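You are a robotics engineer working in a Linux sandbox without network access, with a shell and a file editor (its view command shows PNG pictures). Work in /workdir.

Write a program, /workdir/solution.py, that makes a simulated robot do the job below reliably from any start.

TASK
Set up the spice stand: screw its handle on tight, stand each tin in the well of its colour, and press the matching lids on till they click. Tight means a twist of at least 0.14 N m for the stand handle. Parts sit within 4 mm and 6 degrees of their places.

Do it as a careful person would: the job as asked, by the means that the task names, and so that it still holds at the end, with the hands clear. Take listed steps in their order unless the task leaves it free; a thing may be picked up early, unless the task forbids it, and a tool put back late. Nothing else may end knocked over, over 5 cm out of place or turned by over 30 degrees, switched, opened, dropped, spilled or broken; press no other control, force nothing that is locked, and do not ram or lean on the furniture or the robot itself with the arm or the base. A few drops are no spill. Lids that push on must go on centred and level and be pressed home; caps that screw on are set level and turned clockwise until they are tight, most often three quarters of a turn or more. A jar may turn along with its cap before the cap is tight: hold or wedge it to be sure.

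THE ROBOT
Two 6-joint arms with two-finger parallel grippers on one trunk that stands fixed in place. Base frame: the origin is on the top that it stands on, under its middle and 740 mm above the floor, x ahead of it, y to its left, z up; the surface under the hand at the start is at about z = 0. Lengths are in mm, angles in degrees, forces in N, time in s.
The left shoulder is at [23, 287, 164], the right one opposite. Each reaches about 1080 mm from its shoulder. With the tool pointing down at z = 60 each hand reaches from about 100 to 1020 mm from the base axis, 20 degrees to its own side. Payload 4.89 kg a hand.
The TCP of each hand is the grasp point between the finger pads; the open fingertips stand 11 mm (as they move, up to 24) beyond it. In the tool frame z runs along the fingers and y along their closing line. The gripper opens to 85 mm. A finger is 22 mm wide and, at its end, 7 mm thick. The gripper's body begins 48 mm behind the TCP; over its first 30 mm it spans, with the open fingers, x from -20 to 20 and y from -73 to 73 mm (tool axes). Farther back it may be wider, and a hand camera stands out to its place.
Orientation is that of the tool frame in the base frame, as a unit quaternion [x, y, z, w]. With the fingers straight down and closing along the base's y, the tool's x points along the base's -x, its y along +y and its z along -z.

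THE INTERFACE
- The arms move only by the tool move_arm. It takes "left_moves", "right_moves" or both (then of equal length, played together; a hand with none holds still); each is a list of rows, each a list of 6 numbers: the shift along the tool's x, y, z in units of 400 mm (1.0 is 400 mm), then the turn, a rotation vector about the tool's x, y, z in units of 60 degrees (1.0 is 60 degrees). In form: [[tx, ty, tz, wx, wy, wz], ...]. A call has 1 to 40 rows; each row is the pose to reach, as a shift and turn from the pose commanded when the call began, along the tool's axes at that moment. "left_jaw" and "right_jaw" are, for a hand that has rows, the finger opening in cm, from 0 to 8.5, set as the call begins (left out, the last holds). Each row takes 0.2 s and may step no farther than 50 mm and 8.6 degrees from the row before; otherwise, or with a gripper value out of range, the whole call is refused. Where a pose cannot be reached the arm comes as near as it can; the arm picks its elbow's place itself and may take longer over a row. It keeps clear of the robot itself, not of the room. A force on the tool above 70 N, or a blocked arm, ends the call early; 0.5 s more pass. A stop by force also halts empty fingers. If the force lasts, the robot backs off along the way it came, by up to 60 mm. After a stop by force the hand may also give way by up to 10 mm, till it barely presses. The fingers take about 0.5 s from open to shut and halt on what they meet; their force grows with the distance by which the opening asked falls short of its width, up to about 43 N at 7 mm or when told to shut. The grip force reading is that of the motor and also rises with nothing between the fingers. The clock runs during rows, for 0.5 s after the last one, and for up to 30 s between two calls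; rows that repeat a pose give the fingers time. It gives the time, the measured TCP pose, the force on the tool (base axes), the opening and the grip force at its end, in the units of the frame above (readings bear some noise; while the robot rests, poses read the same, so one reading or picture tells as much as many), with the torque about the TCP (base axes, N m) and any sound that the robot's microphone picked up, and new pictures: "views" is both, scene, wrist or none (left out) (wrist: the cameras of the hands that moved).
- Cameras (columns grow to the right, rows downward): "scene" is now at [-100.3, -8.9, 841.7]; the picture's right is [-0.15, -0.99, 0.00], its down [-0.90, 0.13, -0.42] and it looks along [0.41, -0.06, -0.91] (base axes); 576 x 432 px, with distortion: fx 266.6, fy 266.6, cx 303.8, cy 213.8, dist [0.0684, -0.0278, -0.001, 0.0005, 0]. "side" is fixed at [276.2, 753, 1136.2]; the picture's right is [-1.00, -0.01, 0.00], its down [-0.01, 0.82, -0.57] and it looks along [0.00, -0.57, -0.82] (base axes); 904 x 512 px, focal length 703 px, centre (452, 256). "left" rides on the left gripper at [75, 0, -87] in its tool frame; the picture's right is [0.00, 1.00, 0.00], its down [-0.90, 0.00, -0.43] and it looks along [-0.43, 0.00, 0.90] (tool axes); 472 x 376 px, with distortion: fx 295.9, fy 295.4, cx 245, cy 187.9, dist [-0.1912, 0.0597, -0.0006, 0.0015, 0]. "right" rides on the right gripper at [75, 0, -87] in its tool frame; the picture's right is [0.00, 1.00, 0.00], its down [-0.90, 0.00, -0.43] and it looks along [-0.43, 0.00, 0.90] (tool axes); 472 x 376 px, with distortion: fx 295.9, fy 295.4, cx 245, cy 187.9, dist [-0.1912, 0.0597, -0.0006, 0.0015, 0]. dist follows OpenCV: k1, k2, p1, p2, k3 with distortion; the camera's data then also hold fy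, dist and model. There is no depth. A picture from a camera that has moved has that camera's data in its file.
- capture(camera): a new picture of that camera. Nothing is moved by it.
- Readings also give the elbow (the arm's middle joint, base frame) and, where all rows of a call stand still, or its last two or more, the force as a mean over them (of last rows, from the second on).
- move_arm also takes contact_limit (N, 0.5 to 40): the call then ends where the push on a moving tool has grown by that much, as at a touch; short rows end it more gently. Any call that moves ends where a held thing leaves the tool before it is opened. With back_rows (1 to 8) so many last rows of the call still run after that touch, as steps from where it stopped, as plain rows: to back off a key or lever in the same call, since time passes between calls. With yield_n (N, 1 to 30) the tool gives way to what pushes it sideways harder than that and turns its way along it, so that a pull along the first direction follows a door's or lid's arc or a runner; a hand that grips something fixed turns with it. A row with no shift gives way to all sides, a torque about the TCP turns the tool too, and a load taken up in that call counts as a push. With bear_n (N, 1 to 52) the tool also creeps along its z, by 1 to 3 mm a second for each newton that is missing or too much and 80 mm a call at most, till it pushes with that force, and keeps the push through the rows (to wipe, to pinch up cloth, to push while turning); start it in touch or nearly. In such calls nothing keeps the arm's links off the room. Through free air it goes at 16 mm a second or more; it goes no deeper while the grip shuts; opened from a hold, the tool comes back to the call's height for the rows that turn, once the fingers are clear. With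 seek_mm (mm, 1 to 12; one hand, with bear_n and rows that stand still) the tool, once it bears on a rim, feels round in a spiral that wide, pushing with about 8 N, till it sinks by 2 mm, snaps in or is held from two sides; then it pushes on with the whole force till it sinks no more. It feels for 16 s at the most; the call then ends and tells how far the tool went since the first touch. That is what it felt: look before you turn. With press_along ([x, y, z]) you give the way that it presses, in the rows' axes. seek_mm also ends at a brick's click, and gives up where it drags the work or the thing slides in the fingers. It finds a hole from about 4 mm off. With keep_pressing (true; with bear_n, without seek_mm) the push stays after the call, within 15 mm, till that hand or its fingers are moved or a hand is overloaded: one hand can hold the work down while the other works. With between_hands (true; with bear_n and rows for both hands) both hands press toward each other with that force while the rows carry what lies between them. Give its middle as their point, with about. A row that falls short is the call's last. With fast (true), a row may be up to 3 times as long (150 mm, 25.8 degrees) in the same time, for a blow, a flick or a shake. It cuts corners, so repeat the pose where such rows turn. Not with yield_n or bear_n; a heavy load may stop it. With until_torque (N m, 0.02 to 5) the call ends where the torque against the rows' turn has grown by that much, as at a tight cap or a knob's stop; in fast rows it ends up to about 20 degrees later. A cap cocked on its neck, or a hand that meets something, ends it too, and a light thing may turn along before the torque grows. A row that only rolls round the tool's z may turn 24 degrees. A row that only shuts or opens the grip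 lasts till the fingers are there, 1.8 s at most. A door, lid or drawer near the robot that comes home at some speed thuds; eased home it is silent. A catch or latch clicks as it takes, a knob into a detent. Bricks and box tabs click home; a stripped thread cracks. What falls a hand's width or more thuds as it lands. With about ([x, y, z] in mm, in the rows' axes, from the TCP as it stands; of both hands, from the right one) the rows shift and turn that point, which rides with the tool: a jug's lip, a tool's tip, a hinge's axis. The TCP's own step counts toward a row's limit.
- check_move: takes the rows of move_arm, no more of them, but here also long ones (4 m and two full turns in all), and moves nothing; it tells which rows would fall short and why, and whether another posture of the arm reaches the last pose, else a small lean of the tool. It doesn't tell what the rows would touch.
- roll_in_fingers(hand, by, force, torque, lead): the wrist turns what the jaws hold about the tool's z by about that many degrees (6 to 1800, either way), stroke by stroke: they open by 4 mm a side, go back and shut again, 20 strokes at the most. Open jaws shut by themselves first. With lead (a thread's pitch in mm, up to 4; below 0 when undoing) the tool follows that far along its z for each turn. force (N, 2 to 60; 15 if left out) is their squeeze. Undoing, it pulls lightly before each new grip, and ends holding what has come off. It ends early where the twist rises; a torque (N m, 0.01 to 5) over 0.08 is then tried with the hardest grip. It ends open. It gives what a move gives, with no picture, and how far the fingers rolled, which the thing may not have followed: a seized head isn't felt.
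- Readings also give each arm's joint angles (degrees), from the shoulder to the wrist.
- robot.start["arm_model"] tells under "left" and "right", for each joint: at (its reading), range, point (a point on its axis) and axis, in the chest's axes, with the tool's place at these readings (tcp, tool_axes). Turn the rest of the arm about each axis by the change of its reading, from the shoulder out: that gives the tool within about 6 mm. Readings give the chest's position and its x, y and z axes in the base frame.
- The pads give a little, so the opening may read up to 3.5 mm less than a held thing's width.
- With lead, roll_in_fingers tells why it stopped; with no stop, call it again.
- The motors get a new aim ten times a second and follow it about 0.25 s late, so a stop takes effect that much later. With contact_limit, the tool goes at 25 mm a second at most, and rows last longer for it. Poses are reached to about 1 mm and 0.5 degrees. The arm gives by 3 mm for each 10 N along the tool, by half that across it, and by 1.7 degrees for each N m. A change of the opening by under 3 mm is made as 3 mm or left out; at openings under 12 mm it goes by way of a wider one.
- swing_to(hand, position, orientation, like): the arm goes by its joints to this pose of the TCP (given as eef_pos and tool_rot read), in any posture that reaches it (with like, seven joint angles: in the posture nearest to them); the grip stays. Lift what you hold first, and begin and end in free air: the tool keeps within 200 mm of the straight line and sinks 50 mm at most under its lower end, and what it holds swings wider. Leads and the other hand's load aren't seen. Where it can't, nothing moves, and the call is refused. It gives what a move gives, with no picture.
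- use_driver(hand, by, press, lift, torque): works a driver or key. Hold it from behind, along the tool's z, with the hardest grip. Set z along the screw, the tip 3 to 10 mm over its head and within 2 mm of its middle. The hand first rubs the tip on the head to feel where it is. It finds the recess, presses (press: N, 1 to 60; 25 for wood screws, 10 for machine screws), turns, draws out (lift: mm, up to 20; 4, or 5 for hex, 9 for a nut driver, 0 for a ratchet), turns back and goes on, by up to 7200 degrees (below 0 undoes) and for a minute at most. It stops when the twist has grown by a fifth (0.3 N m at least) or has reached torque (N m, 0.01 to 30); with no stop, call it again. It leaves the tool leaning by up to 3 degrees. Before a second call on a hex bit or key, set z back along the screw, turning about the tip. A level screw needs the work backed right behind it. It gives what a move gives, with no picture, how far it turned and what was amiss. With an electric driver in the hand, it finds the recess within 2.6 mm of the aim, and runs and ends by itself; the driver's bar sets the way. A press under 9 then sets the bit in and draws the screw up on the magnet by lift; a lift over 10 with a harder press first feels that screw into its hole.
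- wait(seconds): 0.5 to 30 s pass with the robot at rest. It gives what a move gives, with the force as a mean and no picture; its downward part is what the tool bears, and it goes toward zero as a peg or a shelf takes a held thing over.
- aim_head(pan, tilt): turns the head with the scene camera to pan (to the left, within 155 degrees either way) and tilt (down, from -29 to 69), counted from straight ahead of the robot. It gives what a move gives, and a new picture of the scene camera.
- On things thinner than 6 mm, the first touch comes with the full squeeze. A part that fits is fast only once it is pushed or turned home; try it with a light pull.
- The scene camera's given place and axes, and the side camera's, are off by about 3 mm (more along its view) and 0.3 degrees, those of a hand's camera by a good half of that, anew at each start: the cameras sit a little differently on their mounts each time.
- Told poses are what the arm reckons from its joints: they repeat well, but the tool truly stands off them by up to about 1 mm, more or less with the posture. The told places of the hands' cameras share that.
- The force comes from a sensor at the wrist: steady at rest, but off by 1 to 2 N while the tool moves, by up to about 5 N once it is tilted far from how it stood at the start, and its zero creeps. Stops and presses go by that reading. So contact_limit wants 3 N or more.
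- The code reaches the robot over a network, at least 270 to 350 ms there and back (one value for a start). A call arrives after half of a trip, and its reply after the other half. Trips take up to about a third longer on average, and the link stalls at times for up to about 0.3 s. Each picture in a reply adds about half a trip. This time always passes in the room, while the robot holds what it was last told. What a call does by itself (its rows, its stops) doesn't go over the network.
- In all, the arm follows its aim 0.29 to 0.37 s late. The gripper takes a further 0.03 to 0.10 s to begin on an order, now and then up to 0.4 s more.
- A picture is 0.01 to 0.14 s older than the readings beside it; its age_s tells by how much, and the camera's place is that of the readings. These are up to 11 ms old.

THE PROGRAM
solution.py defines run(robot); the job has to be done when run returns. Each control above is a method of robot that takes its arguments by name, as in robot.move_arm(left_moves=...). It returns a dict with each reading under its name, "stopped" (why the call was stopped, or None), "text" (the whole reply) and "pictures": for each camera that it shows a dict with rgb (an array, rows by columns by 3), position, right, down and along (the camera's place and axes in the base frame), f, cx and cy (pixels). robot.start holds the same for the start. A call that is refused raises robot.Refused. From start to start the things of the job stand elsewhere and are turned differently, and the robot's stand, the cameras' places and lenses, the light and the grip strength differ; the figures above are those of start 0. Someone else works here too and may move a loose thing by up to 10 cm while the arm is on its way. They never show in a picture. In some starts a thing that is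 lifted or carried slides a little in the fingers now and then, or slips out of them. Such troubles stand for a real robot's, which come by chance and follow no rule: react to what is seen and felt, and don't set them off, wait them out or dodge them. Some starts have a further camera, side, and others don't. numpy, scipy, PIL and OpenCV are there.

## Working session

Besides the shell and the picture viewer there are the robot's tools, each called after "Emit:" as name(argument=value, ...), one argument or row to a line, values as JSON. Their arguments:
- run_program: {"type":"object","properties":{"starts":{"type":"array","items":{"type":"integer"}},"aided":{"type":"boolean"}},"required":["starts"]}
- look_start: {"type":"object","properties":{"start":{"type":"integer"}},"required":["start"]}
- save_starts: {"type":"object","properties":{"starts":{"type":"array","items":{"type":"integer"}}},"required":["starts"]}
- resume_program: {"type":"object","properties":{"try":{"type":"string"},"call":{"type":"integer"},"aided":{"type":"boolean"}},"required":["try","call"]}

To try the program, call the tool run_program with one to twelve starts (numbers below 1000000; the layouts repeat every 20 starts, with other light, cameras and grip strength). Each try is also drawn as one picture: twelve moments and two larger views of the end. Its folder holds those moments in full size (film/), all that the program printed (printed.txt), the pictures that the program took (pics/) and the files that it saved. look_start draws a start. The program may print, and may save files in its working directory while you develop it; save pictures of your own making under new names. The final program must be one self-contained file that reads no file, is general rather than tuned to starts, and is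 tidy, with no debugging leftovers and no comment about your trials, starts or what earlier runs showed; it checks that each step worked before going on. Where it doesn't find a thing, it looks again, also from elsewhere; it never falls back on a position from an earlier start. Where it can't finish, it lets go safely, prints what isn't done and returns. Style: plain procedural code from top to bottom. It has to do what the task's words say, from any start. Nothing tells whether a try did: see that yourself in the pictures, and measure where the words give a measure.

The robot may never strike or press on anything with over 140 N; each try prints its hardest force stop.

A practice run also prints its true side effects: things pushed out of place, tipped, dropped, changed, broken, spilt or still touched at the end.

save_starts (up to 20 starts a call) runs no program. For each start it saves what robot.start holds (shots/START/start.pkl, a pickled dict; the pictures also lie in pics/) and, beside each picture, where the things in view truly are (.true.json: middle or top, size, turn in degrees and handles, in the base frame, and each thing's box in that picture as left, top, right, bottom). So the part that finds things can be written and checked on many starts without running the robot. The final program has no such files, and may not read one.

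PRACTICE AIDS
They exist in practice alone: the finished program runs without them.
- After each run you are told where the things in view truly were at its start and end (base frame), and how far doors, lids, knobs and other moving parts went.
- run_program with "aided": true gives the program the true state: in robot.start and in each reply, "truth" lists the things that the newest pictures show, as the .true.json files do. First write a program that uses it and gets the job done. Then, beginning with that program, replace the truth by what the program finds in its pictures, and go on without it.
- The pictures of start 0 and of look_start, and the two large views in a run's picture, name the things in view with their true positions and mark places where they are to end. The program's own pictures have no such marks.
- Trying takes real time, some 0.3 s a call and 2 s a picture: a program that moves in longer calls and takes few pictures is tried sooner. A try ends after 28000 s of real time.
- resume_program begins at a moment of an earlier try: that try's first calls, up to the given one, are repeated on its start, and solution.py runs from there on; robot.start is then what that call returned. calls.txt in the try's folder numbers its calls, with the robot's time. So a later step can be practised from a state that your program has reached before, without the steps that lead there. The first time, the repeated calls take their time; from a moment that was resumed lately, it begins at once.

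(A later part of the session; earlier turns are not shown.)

```bash
cd /workdir && wc -l src/*.py && cat build.sh && cat src/10_head.py src/20_arm.py
```

```text
  210 src/10_head.py
  264 src/20_arm.py
  242 src/30_see.py
  374 src/35_find.py
  118 src/40_plan.py
  448 src/50_work.py
   81 src/90_debug.py
   39 src/exp1.py
   28 src/exp2.py
   15 src/exp3.py
   19 src/run.py
 1838 total
#!/bin/bash
# build.sh [debug [extra.py]]
cd /workdir
python3 - "$@" <<'P'
import sys
parts=[open(f'src/{n}.py').read().strip('\n') for n in ('10_head','20_arm','30_see','35_find','40_plan','50_work')]
if len(sys.argv)>1: parts.append(open('src/90_debug.py').read().strip('\n'))
for f in sys.argv[2:]: parts.append(open(f).read())
open('solution.py','w').write('\n\n\n'.join(parts)+'\n')
P
python3 -m py_compile solution.py && wc -l solution.py
"""Set up the spice stand: handle screwed on tight, tins in their wells, lids pressed home.

Lengths are in mm and angles in degrees. A pose is a 4 x 4 matrix in the base frame. Every part is
round, so its pose is the middle of its foot ('at') and the way its axis points ('axis').
"""
import cv2
import numpy as np
from scipy.optimize import linear_sum_assignment
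from scipy.spatial.transform import Rotation

X, Y, Z = np.eye(3)
COLOURS = ('white', 'green', 'red', 'yellow', 'purple', 'black')  # The wells, clockwise.
NAMES = ('handle',) + tuple(colour + ' ' + kind for kind in ('tin', 'lid') for colour in COLOURS)

# The parts: outlines as (height, radius).
OUTLINE = {
    'tin': np.array([(0, 23), (52, 23)], float),
    'lid': np.array([(0, 25.5), (14, 25.5)], float),
    'handle': np.array([(0, 16), (7, 16), (17, 11), (60, 10.8), (69, 14.5), (85, 14.5), (93, 10)], float),
}
HEIGHT = {kind: outline[-1, 0] for kind, outline in OUTLINE.items()}
RADIUS = {kind: outline[:, 1].max() for kind, outline in OUTLINE.items()}
STAND_RADIUS, STAND_HEIGHT, STUD_HEIGHT = 108.0, 26.0, 40.0
WELL_RING, WELL_RADIUS, WELL_FLOOR = 72.0, 24.7, 12.0
BOARD_HALF, BOARD_TOP = np.array([150.0, 350.0]), 10.0
LEAFLET_HALF, LEAFLET_TOP, LEAFLET_LEAN, LEAFLET_DEPTH = 210.0, 265.0, 134.0, 193.0

# What the cameras see of round things: sections from the foot's middle over the side to the top's middle,
# as (height, radius, whether a line shows there: 1 all round, 2 on the near side alone).
SECTION = {
    'tin': [(0.5, 0, 0), (0.5, 22.5, 1), (15.3, 23.1, 1), (38.3, 23, 1), (48.5, 22.6, 0), (52, 21.1, 1), (52, 0, 0)],
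    'white tin': [(0.5, 0, 0), (0.5, 22.7, 1), (15.3, 23.1, 1), (38, 23, 1), (51.5, 22.45, 0), (52, 21.6, 2), (52, 0, 0)],
    'lid': [(0, 0, 0), (0, 25.5, 1), (12, 25.45, 0), (14, 24.45, 1), (14, 0, 0)],
    'handle': [(0, 0, 0), (0, 16, 1), (7, 16, 1), (17, 11, 0), (45, 9.1, 0), (60, 10.8, 0), (69, 14.2, 0), (85, 14.6, 0),
               (92.6, 9.8, 1), (92.6, 0, 0)],
    'stand': [(1.5, 0, 0), (1.5, 107.7, 0), (21.4, 108, 0), (26, 103, 0), (26, 0, 0)],
    'well': [(26, 27.5, 0), (23.4, 24.35, 0), (13, 23.6, 1), (13, 0, 0)],
    'disc': [(26.3, 20, 0), (26.3, 16.1, 1), (26.3, 0, 0)],
}

# How far a fit may take a thing along and about the x, y and z axes.
SEATED, STANDING = (3, 3, 0.1, 0.001, 0.001, 0.001), (10, 10, 0.01, 0.001, 0.001, 8)
RESTING, LOOSE = (10, 10, 0.01, 8, 8, 8), (10, 10, 4, 8, 8, 8)

CELL = 4  # The side of a cell in maps of the table.
# Tints as (log of brightness against the board, redness, yellowness), and how much they vary with the light.
PAINT = {'white': (-0.15, 0.01, 0.01), 'green': (-0.95, -0.37, 0.38), 'red': (-1.0, 0.8, 0.04),
         'yellow': (-0.6, 0.23, 0.64), 'purple': (-0.85, 0.26, -0.43), 'black': (-1.22, 0.01, -0.01)}
SPICE = {'white': (0.0, 0.0, -0.01), 'green': (-0.75, -0.09, 0.36), 'red': (-0.85, 0.75, 0.08),
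         'yellow': (-0.55, 0.34, 0.62), 'purple': (-1.05, 0.38, -0.07), 'black': (-1.25, 0.05, 0.02)}
STEEL = ((-1.05, 0.19, 0.13), (-0.7, 0.03, 0.02))  # A tin's bottom mirrors the table or the board.
BRASS, TINT_SPREAD = (-0.8, 0.25, 0.5), np.array([0.4, 0.13, 0.13])

# Grips as (height on the part, how far the fingertips reach past it): along the part's axis, and slanted to it.
GRIP_ON_TOP = {'tin': (38, 11), 'lid': (8, 5.5), 'handle': (78, 13)}
GRIP_ASKEW = {'tin': (28, 12), 'lid': (13.5, 1), 'handle': (44, 6)}
# How far a part goes in after passing the rim of its well, its tin or the stud.
ENTRY = {'tin': 14.0, 'lid': 11.0, 'handle': 10.0}
PITCH, THREAD, TIGHT = 1.25, 3.5, 0.16  # mm a turn, mm of thread, N m.

# The robot.
SIDE = {'left': 1, 'right': -1}
OTHER = {'left': 'right', 'right': 'left'}
SHOULDER = np.array([60.0, 420.0, 163.9])
UPPER_ARM, FOREARM, SIDEWAYS, WRIST, HAND = 425.0, 392.2, 134.0, 100.0, 241.8
JOINT_LOW, JOINT_HIGH = np.array([(-165, -90, 15, -60, -68, -171), (165, 105, 158, 265, 68, 171)])
CAMERA_AT, CAMERA_LEAN = np.array([75.0, 0.0, -87.4]), 25.48
# Places (x, y to the hand's side, z) and pitches of a hand's camera for the first look at the table.
OVERVIEWS = ((330, 330, 415, 24), (240, 290, 460, 0), (280, 70, 440, 8))
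# Where an idle arm waits: (heading, reach, height).
PARKING = {'left': ((25, 360, 290), (110, 380, 290), (-20, 300, 330)),
           'right': ((-20, 360, 290), (15, 300, 330), (-45, 300, 290))}


# ---------------------------------------------------------------- geometry

def unit(v):
    return v / np.maximum(np.linalg.norm(v, axis=-1, keepdims=True), 1e-9)


def dot(a, b):
    return (a * b).sum(-1)


def level_gap(a, b):
    return np.linalg.norm((a - b)[..., :2], axis=-1)


def angle(a, b):
    return np.degrees(np.arccos(np.clip(dot(unit(a), unit(b)), -1, 1)))


def heading(degrees):
    a = np.radians(degrees)
    return np.stack([np.cos(a), np.sin(a), 0 * a], -1)


def shift(v):
    v = np.asarray(v, float)
    pose = np.tile(np.eye(4), v.shape[:-1] + (1, 1))
    pose[..., :3, 3] = v
    return pose


def turn(axis, degrees):
    vector = np.multiply.outer(np.asarray(degrees, float), axis)
    pose = shift(0 * vector)
    pose[..., :3, :3] = Rotation.from_rotvec(vector, degrees=True).as_matrix()
    return pose


def frame(at, axis):
    """A pose with z along the axis and y level."""
    y = np.cross(Z, axis)
    y = unit(y) if np.linalg.norm(y) > 1e-3 else Y
    pose = shift(at)
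    pose[:3, :3] = np.stack([np.cross(y, axis), y, axis], 1)
    return pose


def apply(pose, points):
    return np.asarray(points, float) @ np.swapaxes(pose[..., :3, :3], -1, -2) + pose[..., None, :3, 3]


def difference(a, b):
    """The shift and the rotation vector that lead from pose a to pose b, along the axes of a."""
    d = np.linalg.inv(a) @ b
    return d[..., :3, 3], Rotation.from_matrix(d[..., :3, :3]).as_rotvec(degrees=True)


def middle(part):
    return part['at'] + part['axis'] * HEIGHT[part['kind']] / 2


def top_of(part):
    return part['at'] + part['axis'] * HEIGHT[part['kind']]


def reversed_part(part):
    return dict(part, at=top_of(part), axis=-part['axis'])


def kind_of(name):
    return name.split()[-1]


def colour_of(name):
    return name.split()[0]


def moved(pose, part):
    return dict(part, at=apply(pose, [part['at']])[0], axis=pose[:3, :3] @ part['axis'])


def rod(a, b, radius=0.0, coat=0.0):
    """A solid: the cylinder from a to b with a rounded coat all over it."""
    a, b = np.broadcast_arrays(np.asarray(a, float), np.asarray(b, float))
    half = np.linalg.norm(b - a, axis=-1, keepdims=True) / 2
    return np.concatenate([(a + b) / 2, unit(b - a), half, half * 0 + radius, half * 0 + coat], -1)


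def gap_to_rods(points, rods):
    """The distance from each point (..., n, 3) to the nearest of the rods (..., k, 9); negative inside."""
    d = points[..., :, None, :] - rods[..., None, :, :3]
    along = dot(d, rods[..., None, :, 3:6])
    out = np.sqrt(np.maximum(dot(d, d) - along ** 2, 0)) - rods[..., None, :, 7]
    along = np.abs(along) - rods[..., None, :, 6]
    gap = np.minimum(np.maximum(along, out), 0) + np.hypot(np.maximum(along, 0), np.maximum(out, 0))
    return (gap - rods[..., None, :, 8]).min(-1)


def part_rods(part, coat=0.0):
    outline = OUTLINE[part['kind']]
    return [rod(part['at'] + part['axis'] * h0, part['at'] + part['axis'] * h1, max(r0, r1), coat)
            for (h0, r0), (h1, r1) in zip(outline, outline[1:])]


def in_plan(thing, points):
    """Points in the axes of the stand, the board or the leaflet."""
    return (np.asarray(points, float) - thing['at']) @ turn(Z, thing['yaw'])[:3, :3]


def well(stand, colour):
    """The middle of a well's floor."""
    return stand['at'] + WELL_RING * heading(stand['yaw'] - 60 * COLOURS.index(colour)) + WELL_FLOOR * Z


def gap_to_board(board, points):
    """The level distance to the board's edge; negative over the board."""
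    return (np.abs(in_plan(board, points)[..., :2]) - BOARD_HALF).max(-1)


def ground(job, points):
    """The height of whatever lies under the points: the table, the board, the stand, or a part on the stand."""
    level = np.where(gap_to_board(job['board'], points) < 0, BOARD_TOP, 0.0)
    if job['stand'] and (level_gap(points, job['stand']['at']) < STAND_RADIUS).any():
        discs = [(job['stand']['at'] + STAND_HEIGHT * Z, STAND_RADIUS)]
        discs += [(well(job['stand'], colour), WELL_RADIUS) for colour in COLOURS]
        discs += [(top_of(job['parts'][name]), RADIUS[kind_of(name)]) for name in NAMES if name in job['placed']]
        for top, radius in discs:
            level = np.where(level_gap(points, top) < radius, top[2], level)
    return level


def gap_to_leaflet(leaflet, points):
    x, y, z = np.moveaxis(in_plan(leaflet, points), -1, 0)
    front = (z * LEAFLET_LEAN - x * LEAFLET_TOP) / np.hypot(LEAFLET_LEAN, LEAFLET_TOP)
    return np.maximum.reduce([front, np.abs(y) - leaflet['half'], z - LEAFLET_TOP])


# ---------------------------------------------------------------- the arms

def joints_for(hand, poses):
    """Heading, shoulder, elbow, wrist pitch, wrist bend and roll (radians) for tool poses; nan where out of reach."""
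    side = SIDE[hand]
    x, z = poses[..., :3, 0], poses[..., :3, 2]
    wrist = poses[..., :3, 3] - HAND * z - SHOULDER * [1, side, 1]
    with np.errstate(invalid='ignore'):
        swing = np.arctan2(wrist[..., 1], wrist[..., 0]) + side * np.arcsin(SIDEWAYS / np.hypot(wrist[..., 0], wrist[..., 1]))
        ahead = heading(np.degrees(swing))
        across = np.cross(Z, ahead)
        link = unit(np.cross(z, across))
        out, up = dot(wrist - WRIST * link, ahead), (wrist - WRIST * link)[..., 2]
        elbow = np.arccos((out ** 2 + up ** 2 - UPPER_ARM ** 2 - FOREARM ** 2) / (2 * UPPER_ARM * FOREARM))
        shoulder = np.arctan2(out, up) - np.arctan2(FOREARM * np.sin(elbow), UPPER_ARM + FOREARM * np.cos(elbow))
        pitch = np.arctan2(-link[..., 2], dot(link, ahead))
        bend = np.arcsin(dot(z, across))
        roll = np.arctan2(dot(x, np.cross(link, z)), -dot(x, link))
    return np.stack([swing, shoulder, elbow, pitch, bend, roll], -1)


def joint_room(joints):
    """How far the joint that is nearest to its end still is from there, as about so many mm of the hand's way."""
    angles = np.degrees(joints)
    angles[..., 3] = angles[..., 1] + angles[..., 2] - angles[..., 3]
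    return np.nan_to_num(5 * np.minimum(angles - JOINT_LOW, JOINT_HIGH - angles).min(-1), nan=-999)


def arm_chain(hand, joints):
    """The tool poses for these joints, and the arm's links as rods from the foot to the wrist."""
    swing, shoulder, elbow, pitch, bend, roll = (joints[..., k, None] for k in range(6))
    ahead = heading(np.degrees(swing[..., 0]))
    across = np.cross(Z, ahead)
    inward = -SIDE[hand] * across
    base = SHOULDER * [1, SIDE[hand], 1] + 0 * ahead
    knee = base + UPPER_ARM * (np.sin(shoulder) * ahead + np.cos(shoulder) * Z)
    first = knee + FOREARM * (np.sin(shoulder + elbow) * ahead + np.cos(shoulder + elbow) * Z)
    second = first + SIDEWAYS * inward
    link = np.cos(pitch) * ahead - np.sin(pitch) * Z
    third = second + WRIST * link
    z = np.cos(bend) * np.cross(across, link) + np.sin(bend) * across
    x = np.sin(roll) * np.cross(link, z) - np.cos(roll) * link
    poses = shift(third + HAND * z)
    poses[..., :3, :3] = np.stack([x, np.cross(z, x), z], -1)
    links = [(base * [1, 1, 0], base + 15 * Z, 70), (base, base + 150 * inward, 64),
             (base + 138 * inward, knee + 138 * inward, 54), (knee, knee + 150 * inward, 62), (knee, first, 42),
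             (first - 20 * inward, second, 43), (second - 20 * link, third, 43), (third - 20 * z, third + 115 * z, 43)]
    return poses, np.stack([rod(a, b, 0, coat) for a, b, coat in links], -2)


def fingertip(opening):
    """How far the fingertips stand beyond the TCP at this opening."""
    return 57.15 * np.sqrt(1 - (opening / 114.3 - 0.094) ** 2) - 32.4


def hand_balls(opening):
    """The gripper and its camera as balls (x, y, z, radius) in the tool frame."""
    y, tip = opening / 2, fingertip(opening)
    finger = [(x, y + out, tip - 1, 1) for x in (-10, 0, 10) for out in (1, 6)]
    finger += [(x, y + 7, tip - back, 7) for x in (-4, 4) for back in (13, 23, 33)]
    finger += [(x, y + out, tip - back, 10) for x in (-8, 8) for out, back in ((10, 46), (24, 55))]
    finger += [(0, y / 2 + 42, tip - 76, 17), (0, 58, tip - 98, 17), (0, 22, -70, 23)]
    body = [(0, 0, -112, 42), (-44, 0, -102, 24), (55, 0, -112, 16), (81, 0, -101, 22)]
    return np.array(finger + [(x, -out, z, r) for x, out, z, r in finger] + body, float)


def part_balls(part):
    """Balls (x, y, z, radius) that outline a part."""
    ring = heading(np.arange(0, 360, 45))
    points = np.vstack([ring * (r - 2) + Z * np.clip(h, 2, HEIGHT[part['kind']] - 2) for h, r in OUTLINE[part['kind']][[0, -1]]])
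    return np.c_[apply(frame(part['at'], part['axis']), points), np.full(len(points), 2.0)]


def arm_rods(hand, pose, opening=85.0):
    """A whole arm as rods, for the other arm to keep clear of."""
    links = arm_chain(hand, joints_for(hand, pose))[1]
    y, tip = opening / 2, fingertip(opening)
    spans = [((0, -52, -75), (0, 52, -75), 26), ((-44, 0, -102), (81, 0, -101), 24),
             ((0, y + 7, tip - 8), (0, y + 18, -45), 15), ((0, -y - 7, tip - 8), (0, -y - 18, -45), 15)]
    return np.vstack([links] + [rod(*apply(pose, [a, b]), 0, coat) for a, b, coat in spans])


def parking_pose(hand, number):
    swing, reach, height = PARKING[hand][number]
    spot = shift(SHOULDER * [1, SIDE[hand], 0]) @ turn(Z, swing) @ shift([reach, -SIDE[hand] * SIDEWAYS, height])
    return spot @ turn(Y, 180)


def fixed_rods(job):
    """The camera post between the arms, and whatever else was seen lying about."""
    post = [rod((0, 0, 0), (0, 0, 70), 56, 8), rod((-70, 0, 105), (60, 0, 105), 0, 45), rod((-10, 0, 110), (-160, 0, 850), 0, 45)]
    return post + job['clutter']


def stand_rods(job, coat=0.0):
    at = job['stand']['at']
    return [rod(at, at + STAND_HEIGHT * Z, STAND_RADIUS, coat), rod(at, at + STUD_HEIGHT * Z, 4, coat)]


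def clearance(job, hand, poses, opening, skip=(), other=None):
    """The least room that the arm has at each of the poses; below 0 it is too near something or can't get there."""
    poses = np.asarray(poses)
    joints = joints_for(hand, poses)
    room = joint_room(joints)
    good = np.flatnonzero(room > -40)
    things = fixed_rods(job) + (stand_rods(job, 2) if job['stand'] and 'stand' not in skip else [])
    things += [r for name, part in job['parts'].items() if name not in skip for r in part_rods(part, 3)]
    other = arm_rods(OTHER[hand], tool_pose(job, OTHER[hand]) if other is None else other)
    other[:, 8] += 15
    things = np.vstack(things + [other])
    load = job['load'][hand]
    own = hand_balls(opening) if load is None else np.vstack([hand_balls(opening), part_balls(load)])
    for k in range(0, len(good), 200):
        chunk = good[k:k + 200]
        links = arm_chain(hand, joints[chunk])[1]
        outer = links[:, 4:]
        spine = outer[..., None, :3] + outer[..., None, 3:6] * outer[..., None, 6:7] * np.linspace(-1, 1, 5)[:, None]
        points = np.concatenate([apply(poses[chunk], own[:, :3]), spine.reshape(len(chunk), -1, 3)], 1)
        radii = np.r_[own[:, 3], np.repeat(outer[0, :, 8], 5)]
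        x, y, z = np.moveaxis(points - job['board']['at'], -1, 0)
        low, high = points.min((0, 1)), points.max((0, 1))
        near = np.linalg.norm(things[:, :3] - things[:, :3].clip(low, high), axis=1) < things[:, 6:].sum(1) + 80
        near[0] = True
        gaps = np.minimum.reduce([gap_to_rods(points, things[near]), gap_to_leaflet(job['leaflet'], points) - 8,
                                  345 - x, y + 750, np.maximum(70 - x, 648 - z)]) - radii
        beyond = np.r_[:len(own), len(own) + 10:len(radii)]
        gaps[:, beyond] = np.minimum(gaps[:, beyond], gap_to_rods(points[:, beyond], links[:, :3]) - radii[beyond] - 10)
        gaps[:, :len(own)] = np.minimum(gaps[:, :len(own)], gap_to_rods(points[:, :len(own)], links[:, :1]) - own[:, 3] - 32)
        gaps[:, :len(own)] = np.minimum(gaps[:, :len(own)], gap_to_rods(points[:, :len(own)], links[:, 4:5]) - own[:, 3] - 10)
        above = np.minimum(z, np.maximum(z - BOARD_TOP, gap_to_board(job['board'], points))) - radii * np.where(radii > 12, 1.2, 1)
        above[:, len(hand_balls(opening)):len(own)] += 4
        above = above.min(-1) - 1.5
        room[chunk] = np.minimum.reduce([room[chunk], gaps.min(-1), np.where(above < 0, above, 999)])
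    return room


# ---------------------------------------------------------------- moving

def tool_pose(job, hand):
    pose = shift(job['now'][hand + '_eef_pos'])
    pose[:3, :3] = Rotation.from_quat(job['now'][hand + '_tool_rot']).as_matrix()
    return pose


def opening_of(job, hand):
    return job['now'][hand + '_gripper_width']


def line(a, b, step=40.0):
    """Poses along the straight way from a to b, a row apart."""
    way, spin = difference(a, b)
    count = int(max(np.linalg.norm(way) / step, np.linalg.norm(spin) / 7.5)) + 1
    share = np.arange(1, count + 1) / count
    return a @ shift(np.outer(share, way)) @ turn(spin, share)


def sweep(hand, a, b):
    """Poses on the way from a to b when the joints turn evenly, a row apart."""
    first, last = joints_for(hand, a), joints_for(hand, b)
    if not np.isfinite(first + last).all():
        return line(a, b)
    poses = arm_chain(hand, np.linspace(first, last, 200))[0]
    way, spin = difference(poses[:-1], poses[1:])
    cost = np.r_[0, np.cumsum(np.maximum(np.linalg.norm(way, axis=1) / 40, np.linalg.norm(spin, axis=1) / 7.5) + 1e-9)]
    share = np.interp(np.linspace(0, cost[-1], int(cost[-1]) + 2)[1:], cost, np.linspace(0, 1, 200))
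    return arm_chain(hand, first + np.outer(share, last - first))[0]


def rows_for(start, poses):
    """Rows for the poses; a turn that passes half a circle goes on the same way round."""
    way, spin = difference(start, np.asarray(poses))
    for k in range(1, len(spin)):
        if np.linalg.norm(spin[k] - spin[k - 1]) > 180:
            spin[k] -= 360 * unit(spin[k])
    return np.c_[way / 400, spin / 60]


def command(job, control, **arguments):
    """Call one of the robot's controls. Returns why it was stopped or refused, or None."""
    try:
        job['now'] = getattr(job['robot'], control)(**arguments)
    except job['robot'].Refused as refusal:
        return str(refusal)
    job['heard'] += ' ' + str(job['now'].get('heard'))
    return job['now']['stopped']


def move(job, hand, poses, opening=None, **options):
    """Go through the poses. Returns why the move was stopped, or None."""
    if opening is not None:
        options[hand + '_jaw'] = float(np.clip(opening / 10, 0, 8.5))
    poses = list(poses) + [poses[-1]]
    while poses:
        start = tool_pose(job, hand)
        poses = list(line(start, poses[0]))[:-1] + poses
        rows = rows_for(start, poses[:40])
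        rows = rows[np.maximum.accumulate(np.linalg.norm(rows[:, 3:], axis=1)) < 2.5]
        stop = command(job, 'move_arm', **{hand + '_moves': rows.tolist()}, **options)
        if stop:
            return stop
        poses = poses[len(rows):]
    return None


def slide(job, hand, goal, step=40.0, **options):
    return move(job, hand, line(tool_pose(job, hand), goal, step), **options)


def set_jaw(job, hand, opening):
    return move(job, hand, [tool_pose(job, hand)], opening)


def alike(a, b, distance, degrees):
    way, spin = difference(a, b)
    return np.linalg.norm(way) < distance and np.linalg.norm(spin) < degrees


def is_at(job, hand, goal):
    return alike(tool_pose(job, hand), goal, 3, 2)


def route(job, hand, goal, opening):
    """The lowest way over to the goal that has room: up, across and down. None if there is none."""
    start, ways = tool_pose(job, hand), []
    ends = np.array([start, goal])
    room_at_ends = clearance(job, hand, ends, opening)
    for height, pull in ((0, 0), (130, 0), (170, 0), (220, 0), (280, 0), (340, 0), (280, 0.5), (340, 0.8)):
        a, b = (shift(Z * max(height - pose[2, 3], 0)) @ pose for pose in ends)
        stops = [a, b]
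        if pull:
            via = parking_pose(hand, 0)
            via[:3, 3] = (1 - pull) * (a + b)[:3, 3] / 2 + pull * np.array([360, 250 * SIDE[hand], height])
            stops = [a, via, b]
        legs = [sweep(hand, p, q) for p, q in zip(stops, stops[1:])]
        legs = [line(start, a)] * bool(a[2, 3] > start[2, 3]) + legs + [line(b, goal)] * bool(b[2, 3] > goal[2, 3])
        path = np.concatenate(legs)
        room = clearance(job, hand, path, opening)
        from_ends = np.linalg.norm(path[:, None, :3, 3] - ends[:, :3, 3], axis=-1)
        wanted = np.minimum((room_at_ends + 0.12 * np.maximum(from_ends - 50, 0)).min(-1), 25)
        if (room > np.minimum(wanted, 0) - 2).all():
            ways.append((max((wanted - room).max(), 2), path))
    return next((path for _, path in sorted(ways, key=lambda way: way[0]) if not falls_short(job, hand, path)), None)


def falls_short(job, hand, path):
    """Ask the robot whether its own body is in the way."""
    some = path[np.unique(np.linspace(0, len(path) - 1, 40).round().astype(int))]
    try:
        reply = job['robot'].check_move(**{hand + '_moves': rows_for(tool_pose(job, hand), some).tolist()})
    except job['robot'].Refused:
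        return True
    return 'would fall short' in reply['text']


def travel(job, hand, goal, opening=None):
    """Take the hand over to the goal. Returns whether it got there."""
    if is_at(job, hand, goal) and opening is None:
        return True
    path = route(job, hand, goal, max(opening or 0, opening_of(job, hand)))
    if path is None or move(job, hand, path, opening):
        return False
    return is_at(job, hand, goal)
```

```bash
cd /workdir && cat src/30_see.py
```

```text
# ---------------------------------------------------------------- pictures

def camera_on_tool():
    return shift(CAMERA_AT) @ turn(Y, -CAMERA_LEAN) @ turn(Z, 90)


def view_of(job, hand, picture):
    """A hand camera's picture with what is needed to measure in it."""
    told = shift(picture['position'])
    told[:3, :3] = Rotation.from_matrix(np.stack([picture[k] for k in ('right', 'down', 'along')], 1)).as_matrix()
    rgb = picture['rgb'].astype(np.float32)
    red, green, blue = np.moveaxis(cv2.GaussianBlur(rgb, (0, 0), 0.7), -1, 0)
    light = (red + green + blue) / 3
    tones = np.stack([light, (red - green) / (light + 50), (green - blue) / (light + 50)], -1)
    gx, gy = (cv2.Sobel(tones, cv2.CV_32F, *order) for order in ((1, 0), (0, 1)))
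    grain = np.percentile(np.hypot(gx, gy), 35, axis=(0, 1)).astype(np.float32)
    gx, gy = (g / (5 * np.maximum(grain, np.float32([4, 0.015, 0.015]))) for g in (gx, gy))
    slopes = np.concatenate([gx, gy], -1)
    tensor = cv2.GaussianBlur(np.stack([dot(gx, gx) - dot(gy, gy), 2 * dot(gx, gy), dot(slopes, slopes)], -1), (0, 0), 0.6)
    edges = tensor[..., :2] / (cv2.dilate(tensor[..., 2], np.ones((3, 3))) + 0.7)[..., None]
    view = {'hand': hand, 'told': told, 'pose': told @ job['mount'][hand], 'rgb': rgb, 'slopes': slopes,
            'edges': edges, 'dist': picture['dist'],
            'focal': np.array([picture['f'], picture['fy']]), 'centre': np.array([picture['cx'], picture['cy']]),
            'tool': told @ np.linalg.inv(camera_on_tool()), 'opening': opening_of(job, hand)}
    view['clear'] = np.zeros(rgb.shape[:2], np.uint8)
    view['clear'][3:-3, 3:-3] = 1
    fingers = hand_balls(view['opening'])[:-4] + [0, 0, 0, 2]
    for finger in np.split(fingers, 2):
        for piece in (finger[:14], finger[12:-1]):
            cover(view, view['clear'], apply(view['tool'], piece[:, :3]), piece[:, 3])
    view['clear'][-22:] = 0
    other = arm_rods(OTHER[hand], tool_pose(job, OTHER[hand]))
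    own = arm_chain(hand, joints_for(hand, view['tool']))[1][:5]
    for link in np.vstack([other, own, fixed_rods(job)[:3]]):
        if np.isfinite(link).all():
            cover(view, view['clear'], link[:3] + np.outer(np.linspace(-1, 1, 9), link[3:6] * link[6]), link[7] + link[8] + 9)
    return view


def project(view, points):
    p = (points - view['pose'][:3, 3]) @ view['pose'][:3, :3]
    x, y = np.moveaxis(np.clip(p[..., :2] / np.maximum(p[..., 2:], 1e-3), -3, 3), -1, 0)
    k1, k2, p1, p2, k3 = view['dist']
    r = x * x + y * y
    gain = 1 + r * (k1 + r * (k2 + r * k3)) + 2 * (p1 * y + p2 * x)
    return view['centre'] + view['focal'] * np.stack([x * gain + p2 * r, y * gain + p1 * r], -1)


def sample(image, pixels):
    flat = pixels.reshape(-1, pixels.shape[-2], 2).astype(np.float32)
    return cv2.remap(image, flat, None, cv2.INTER_LINEAR).reshape(pixels.shape[:-1] + image.shape[2:])


def cover(view, mask, centres, radii):
    """Blank the outline of these balls in the mask."""
    ray = unit(centres - view['pose'][:3, 3])
    across = unit(np.cross(ray, view['pose'][:3, 0]))
    ring = heading(np.arange(0, 360, 30))[:, None]
    rim = centres + (ring[..., :1] * across + ring[..., 1:2] * np.cross(ray, across)) * np.reshape(radii, (-1, 1))
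    pixels = project(view, rim[:, ray @ view['pose'][:3, 2] > 0.45]).reshape(-1, 2)
    if len(pixels):
        cv2.fillConvexPoly(mask, cv2.convexHull(pixels.round().astype(np.int32)), 0)


def pose_of(thing):
    return frame(thing['at'], thing['axis']) @ turn(Z, thing.get('yaw', 0))


def round_lines(section, eye, step):
    """The lines that a round thing shows from the eye, in its own axes: points, and the stretch of line at each."""
    h, r, marked = np.array(section, float).T
    side = unit(np.c_[np.diff(r), np.diff(h)])
    far, bearing = np.hypot(eye[0], eye[1]), np.degrees(np.arctan2(eye[1], eye[0]))
    count = int(2 * np.pi * r.max() / step)
    out = heading((np.arange(count) + 0.5) * 360 / count)
    facing = (side[:, 1:] * (out @ eye - r[:-1, None]) - side[:, :1] * (eye[2] - h[:-1, None])) / np.linalg.norm(eye)
    bend = side[:-1, 0] * side[1:, 1] - side[:-1, 1] * side[1:, 0]
    first, second = facing[:-1], facing[1:]
    marks = np.where(bend[:, None] > 0, np.maximum(first, second) > 0, np.minimum(first, second) > 0.03)
    marks &= (marked[1:-1, None] == 1) | ((marked[1:-1, None] == 2) & (out @ eye > r[1:-1, None]))
    ring, k = np.nonzero(marks | ((bend[:, None] > 0) & (first * second < 0)))
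    width = np.where(facing < 0, 1, np.minimum(facing * np.hypot(np.diff(r), np.diff(h))[:, None] * 100 / np.linalg.norm(eye), 1))
    apart = (width[ring, k] + width[ring + 1, k]) / 2
    points = [out[k] * r[ring + 1, None] + h[ring + 1, None] * Z]
    lines = [np.cross(Z, out[k]) * (apart * r[ring + 1])[:, None] * 2 * np.pi / count]
    for j in np.flatnonzero(side[:, 1] > 0):
        cosine = (r[j] + side[j, 0] / side[j, 1] * (eye[2] - h[j])) / max(far, 1e-3)
        if abs(cosine) < 1:
            pieces = int(np.hypot(h[j + 1] - h[j], r[j + 1] - r[j]) / step) + 1
            for way in heading(bearing + np.degrees(np.arccos(cosine)) * np.array([-1, 1])):
                piece = ((r[j + 1] - r[j]) * way + (h[j + 1] - h[j]) * Z) / pieces
                points.append(r[j] * way + h[j] * Z + np.outer(np.arange(pieces) + 0.5, piece))
                lines.append(np.tile(piece, (pieces, 1)))
    return np.vstack(points), np.vstack(lines)


def straight_lines(corners, step):
    points, lines = [], []
    for a, b in zip(corners, corners[1:]):
        pieces = int(np.linalg.norm(b - a) / step) + 1
        points.append(a + np.outer(np.arange(pieces) + 0.5, b - a) / pieces)
        lines.append(np.tile((b - a) / pieces, (pieces, 1)))
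    return np.vstack(points), np.vstack(lines)


def lines_of(thing, view, step):
    """The thing's lines in this view: points, the way across the line at each, and the length that each stands for."""
    pose, kind = pose_of(thing), thing['kind']
    eye = (view['pose'][:3, 3] - pose[:3, 3]) @ pose[:3, :3]
    if kind == 'board':
        corners = np.array([(1, 1, 1), (1, -1, 1), (-1, -1, 1), (-1, 1, 1), (1, 1, 1)]) * np.r_[BOARD_HALF, BOARD_TOP]
        points, lines = straight_lines(corners, step)
    elif kind == 'leaflet':
        corners = np.array([(1, 1, 1), (0, 1, 0), (0, -1, 0), (1, -1, 1)]) * [LEAFLET_LEAN, LEAFLET_HALF, LEAFLET_TOP]
        points, lines = straight_lines(corners, step)
    else:
        points, lines = round_lines(SECTION.get(thing.get('name'), SECTION[kind]), eye, step)
    if kind == 'stand':
        for name, offset in [('well', WELL_RING * heading(60 * k)) for k in range(6)] + [('disc', 0)]:
            more = round_lines(SECTION[name], eye - offset, step)
            points, lines = np.vstack([points, more[0] + offset]), np.vstack([lines, more[1]])
    if 'sunk' in thing:
        points, lines = points[points[:, 2] > thing['sunk']], lines[points[:, 2] > thing['sunk']]
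    if kind == 'handle':
        h, r, _ = np.array(SECTION[kind]).T
        share = (h - points[:, 2:]) / (eye[2] - points[:, 2:] + 1e-6)
        passing = np.linalg.norm(points[:, None, :2] + share[..., None] * (eye - points)[:, None, :2], axis=-1)
        seen = ~((share > 1e-3) & (passing < r - 0.5)).any(-1)
        points, lines = points[seen], lines[seen]
    across = np.cross(lines, unit(points - eye)) @ pose[:3, :3].T
    return apply(pose, points), unit(across), np.linalg.norm(across, axis=-1)


def clear_of(view, things):
    """The view with these parts blanked out."""
    clear = view['clear'].copy()
    for part in things:
        balls = part_balls(part)
        cover(view, clear, balls[:, :3], balls[:, 3] + 4)
    return dict(view, clear=clear)


def measure(view, thing, reach):
    """For points on the thing's lines: the way across, pixels a mm, how far off an edge lies (pixels), and its weight."""
    size = np.linalg.norm(thing['at'] - view['pose'][:3, 3]) / view['focal'][0]
    points, across, length = lines_of(thing, view, np.clip(3 * size, 1.5, 5))
    pixels = project(view, points)
    seen = (sample(view['clear'], pixels[None])[0] > 0) if len(points) else []
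    points, across, length, pixels = points[seen], across[seen], length[seen], pixels[seen]
    if not len(points):
        return points, across, length, length, length
    normal = project(view, points + across) - pixels
    scale = np.linalg.norm(normal, axis=-1)
    normal = unit(normal)[:, None]
    offsets = np.arange(-reach - 1, reach + 1.1)
    spots = pixels[:, None] + normal * offsets[:, None]
    slopes = sample(view['slopes'], spots)
    over = slopes[..., :3] * normal[..., :1] + slopes[..., 3:] * normal[..., 1:]
    strength = np.sqrt(np.maximum(2 * dot(over, over) - dot(slopes, slopes), 0))
    before, here, after = strength[:, :-2], strength[:, 1:-1], strength[:, 2:]
    misses = offsets[1:-1] + np.clip((after - before) / (2 * np.maximum(2 * here - before - after, 1e-6)), -0.5, 0.5)
    worth = (here >= before) * (here > after) * sample(view['clear'], spots[:, 1:-1]) * (here / (here + 1)) ** 2
    best = np.arange(len(points)), np.argmax(worth * np.exp(-(misses / (reach + 1)) ** 2), 1)
    return points, across, scale, misses[best], worth[best] * length * scale / 3


def solve(rows, misses, weights, slack, so_far, spread):
    """The change that best removes the misses, wild ones set aside, held back by the slack."""
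    change = np.zeros(len(slack))
    hold = 1 / np.square(slack)
    for width in (2, 1.4, 1, 1):
        trust = weights / (1 + ((misses - rows @ change) / (spread * width)) ** 2) ** 2
        change = np.linalg.solve(rows.T @ (rows * trust[:, None]) + np.diag(hold), rows.T @ (trust * misses) - hold * so_far)
    return change


def levers(points, across, scale, pose):
    """How many pixels each point moves across its line for a mm along, or a degree about, each axis of the pose."""
    spin = np.radians(np.cross(points - pose[:3, 3], across))
    return np.c_[across @ pose[:3, :3], spin @ pose[:3, :3]] * scale[:, None]


def nudged(thing, pivot, change):
    motion = pivot @ shift(change[:3]) @ turn(change[3:], 1.0) @ np.linalg.inv(pivot)
    if 'yaw' in thing:
        return dict(thing, at=apply(motion, [thing['at']])[0], yaw=thing['yaw'] + change[5])
    return moved(motion, thing)


def fit(thing, views, slack, reaches=(5, 3, 2, 2), axes=np.eye(4)):
    """Shift and turn the thing till its lines lie on the pictures' edges. Slack: how far it may go along and about the axes."""
    so_far = np.zeros(6)
    for reach in reaches:
        pivot = axes.copy()
        pivot[:3, 3] = middle(thing) if thing['kind'] in HEIGHT else thing['at']
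        points, across, scale, misses, weights = map(np.concatenate, zip(*(measure(view, thing, reach) for view in views)))
        change = solve(levers(points, across, scale, pivot), misses, weights, slack, so_far, 0.4 * reach)
        so_far += change
        thing = nudged(thing, pivot, change)
    return thing


def calibrate(job, hand, views):
    """Find how the camera sits on this hand, from views of the stand with the hand turned different ways."""
    stand, so_far = job['stand'], np.zeros(12)
    for reach in (8, 6, 4, 3, 2, 2, 2):
        rows, misses, weights = [], [], []
        for view in views:
            points, across, scale, miss, weight = measure(view, stand, reach)
            rows.append(np.c_[levers(points, across, scale, shift(stand['at'])), -levers(points, across, scale, view['pose'])])
            misses.append(miss)
            weights.append(weight)
        slack = [20, 20, 0.01, 0.001, 0.001, 5, 1.5, 1.5, 3, 0.2, 0.2, 0.2]
        change = solve(np.vstack(rows), np.concatenate(misses), np.concatenate(weights), slack, so_far, 0.4 * reach)
        so_far += change
        stand = nudged(stand, shift(stand['at']), change[:6])
        job['mount'][hand] = job['mount'][hand] @ shift(change[6:9]) @ turn(change[9:], 1.0)
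        for view in views:
            view['pose'] = view['told'] @ job['mount'][hand]
    return stand


def colour_at(views, points, normals):
    """The middle colour, with the board's as 1, of those of the points that face a camera; None if too few do."""
    colours = []
    for view in views:
        pixels = project(view, points)[None]
        facing = dot(unit(view['pose'][:3, 3] - points), normals) > 0.3
        colours.append(sample(view['rgb'], pixels)[facing & (sample(view['clear'], pixels) > 0)] / view['white'])
    colours = np.vstack(colours)
    return np.median(colours, 0) if len(colours) > 8 else None


def side_colour(part, views, heights):
    out = np.tile(heading(np.arange(0, 360, 10)), (len(heights), 1))
    points = out * RADIUS[part['kind']] + np.repeat(heights, 36)[:, None] * Z
    return colour_at(views, apply(pose_of(part), points), out @ pose_of(part)[:3, :3].T)


def face_colour(at, normal, views, radius=17):
    points = np.vstack([heading(np.arange(0, 360, 20)) * radius * share for share in (0.4, 0.7, 1)])
    return colour_at(views, apply(frame(at, normal), points), normal)
```

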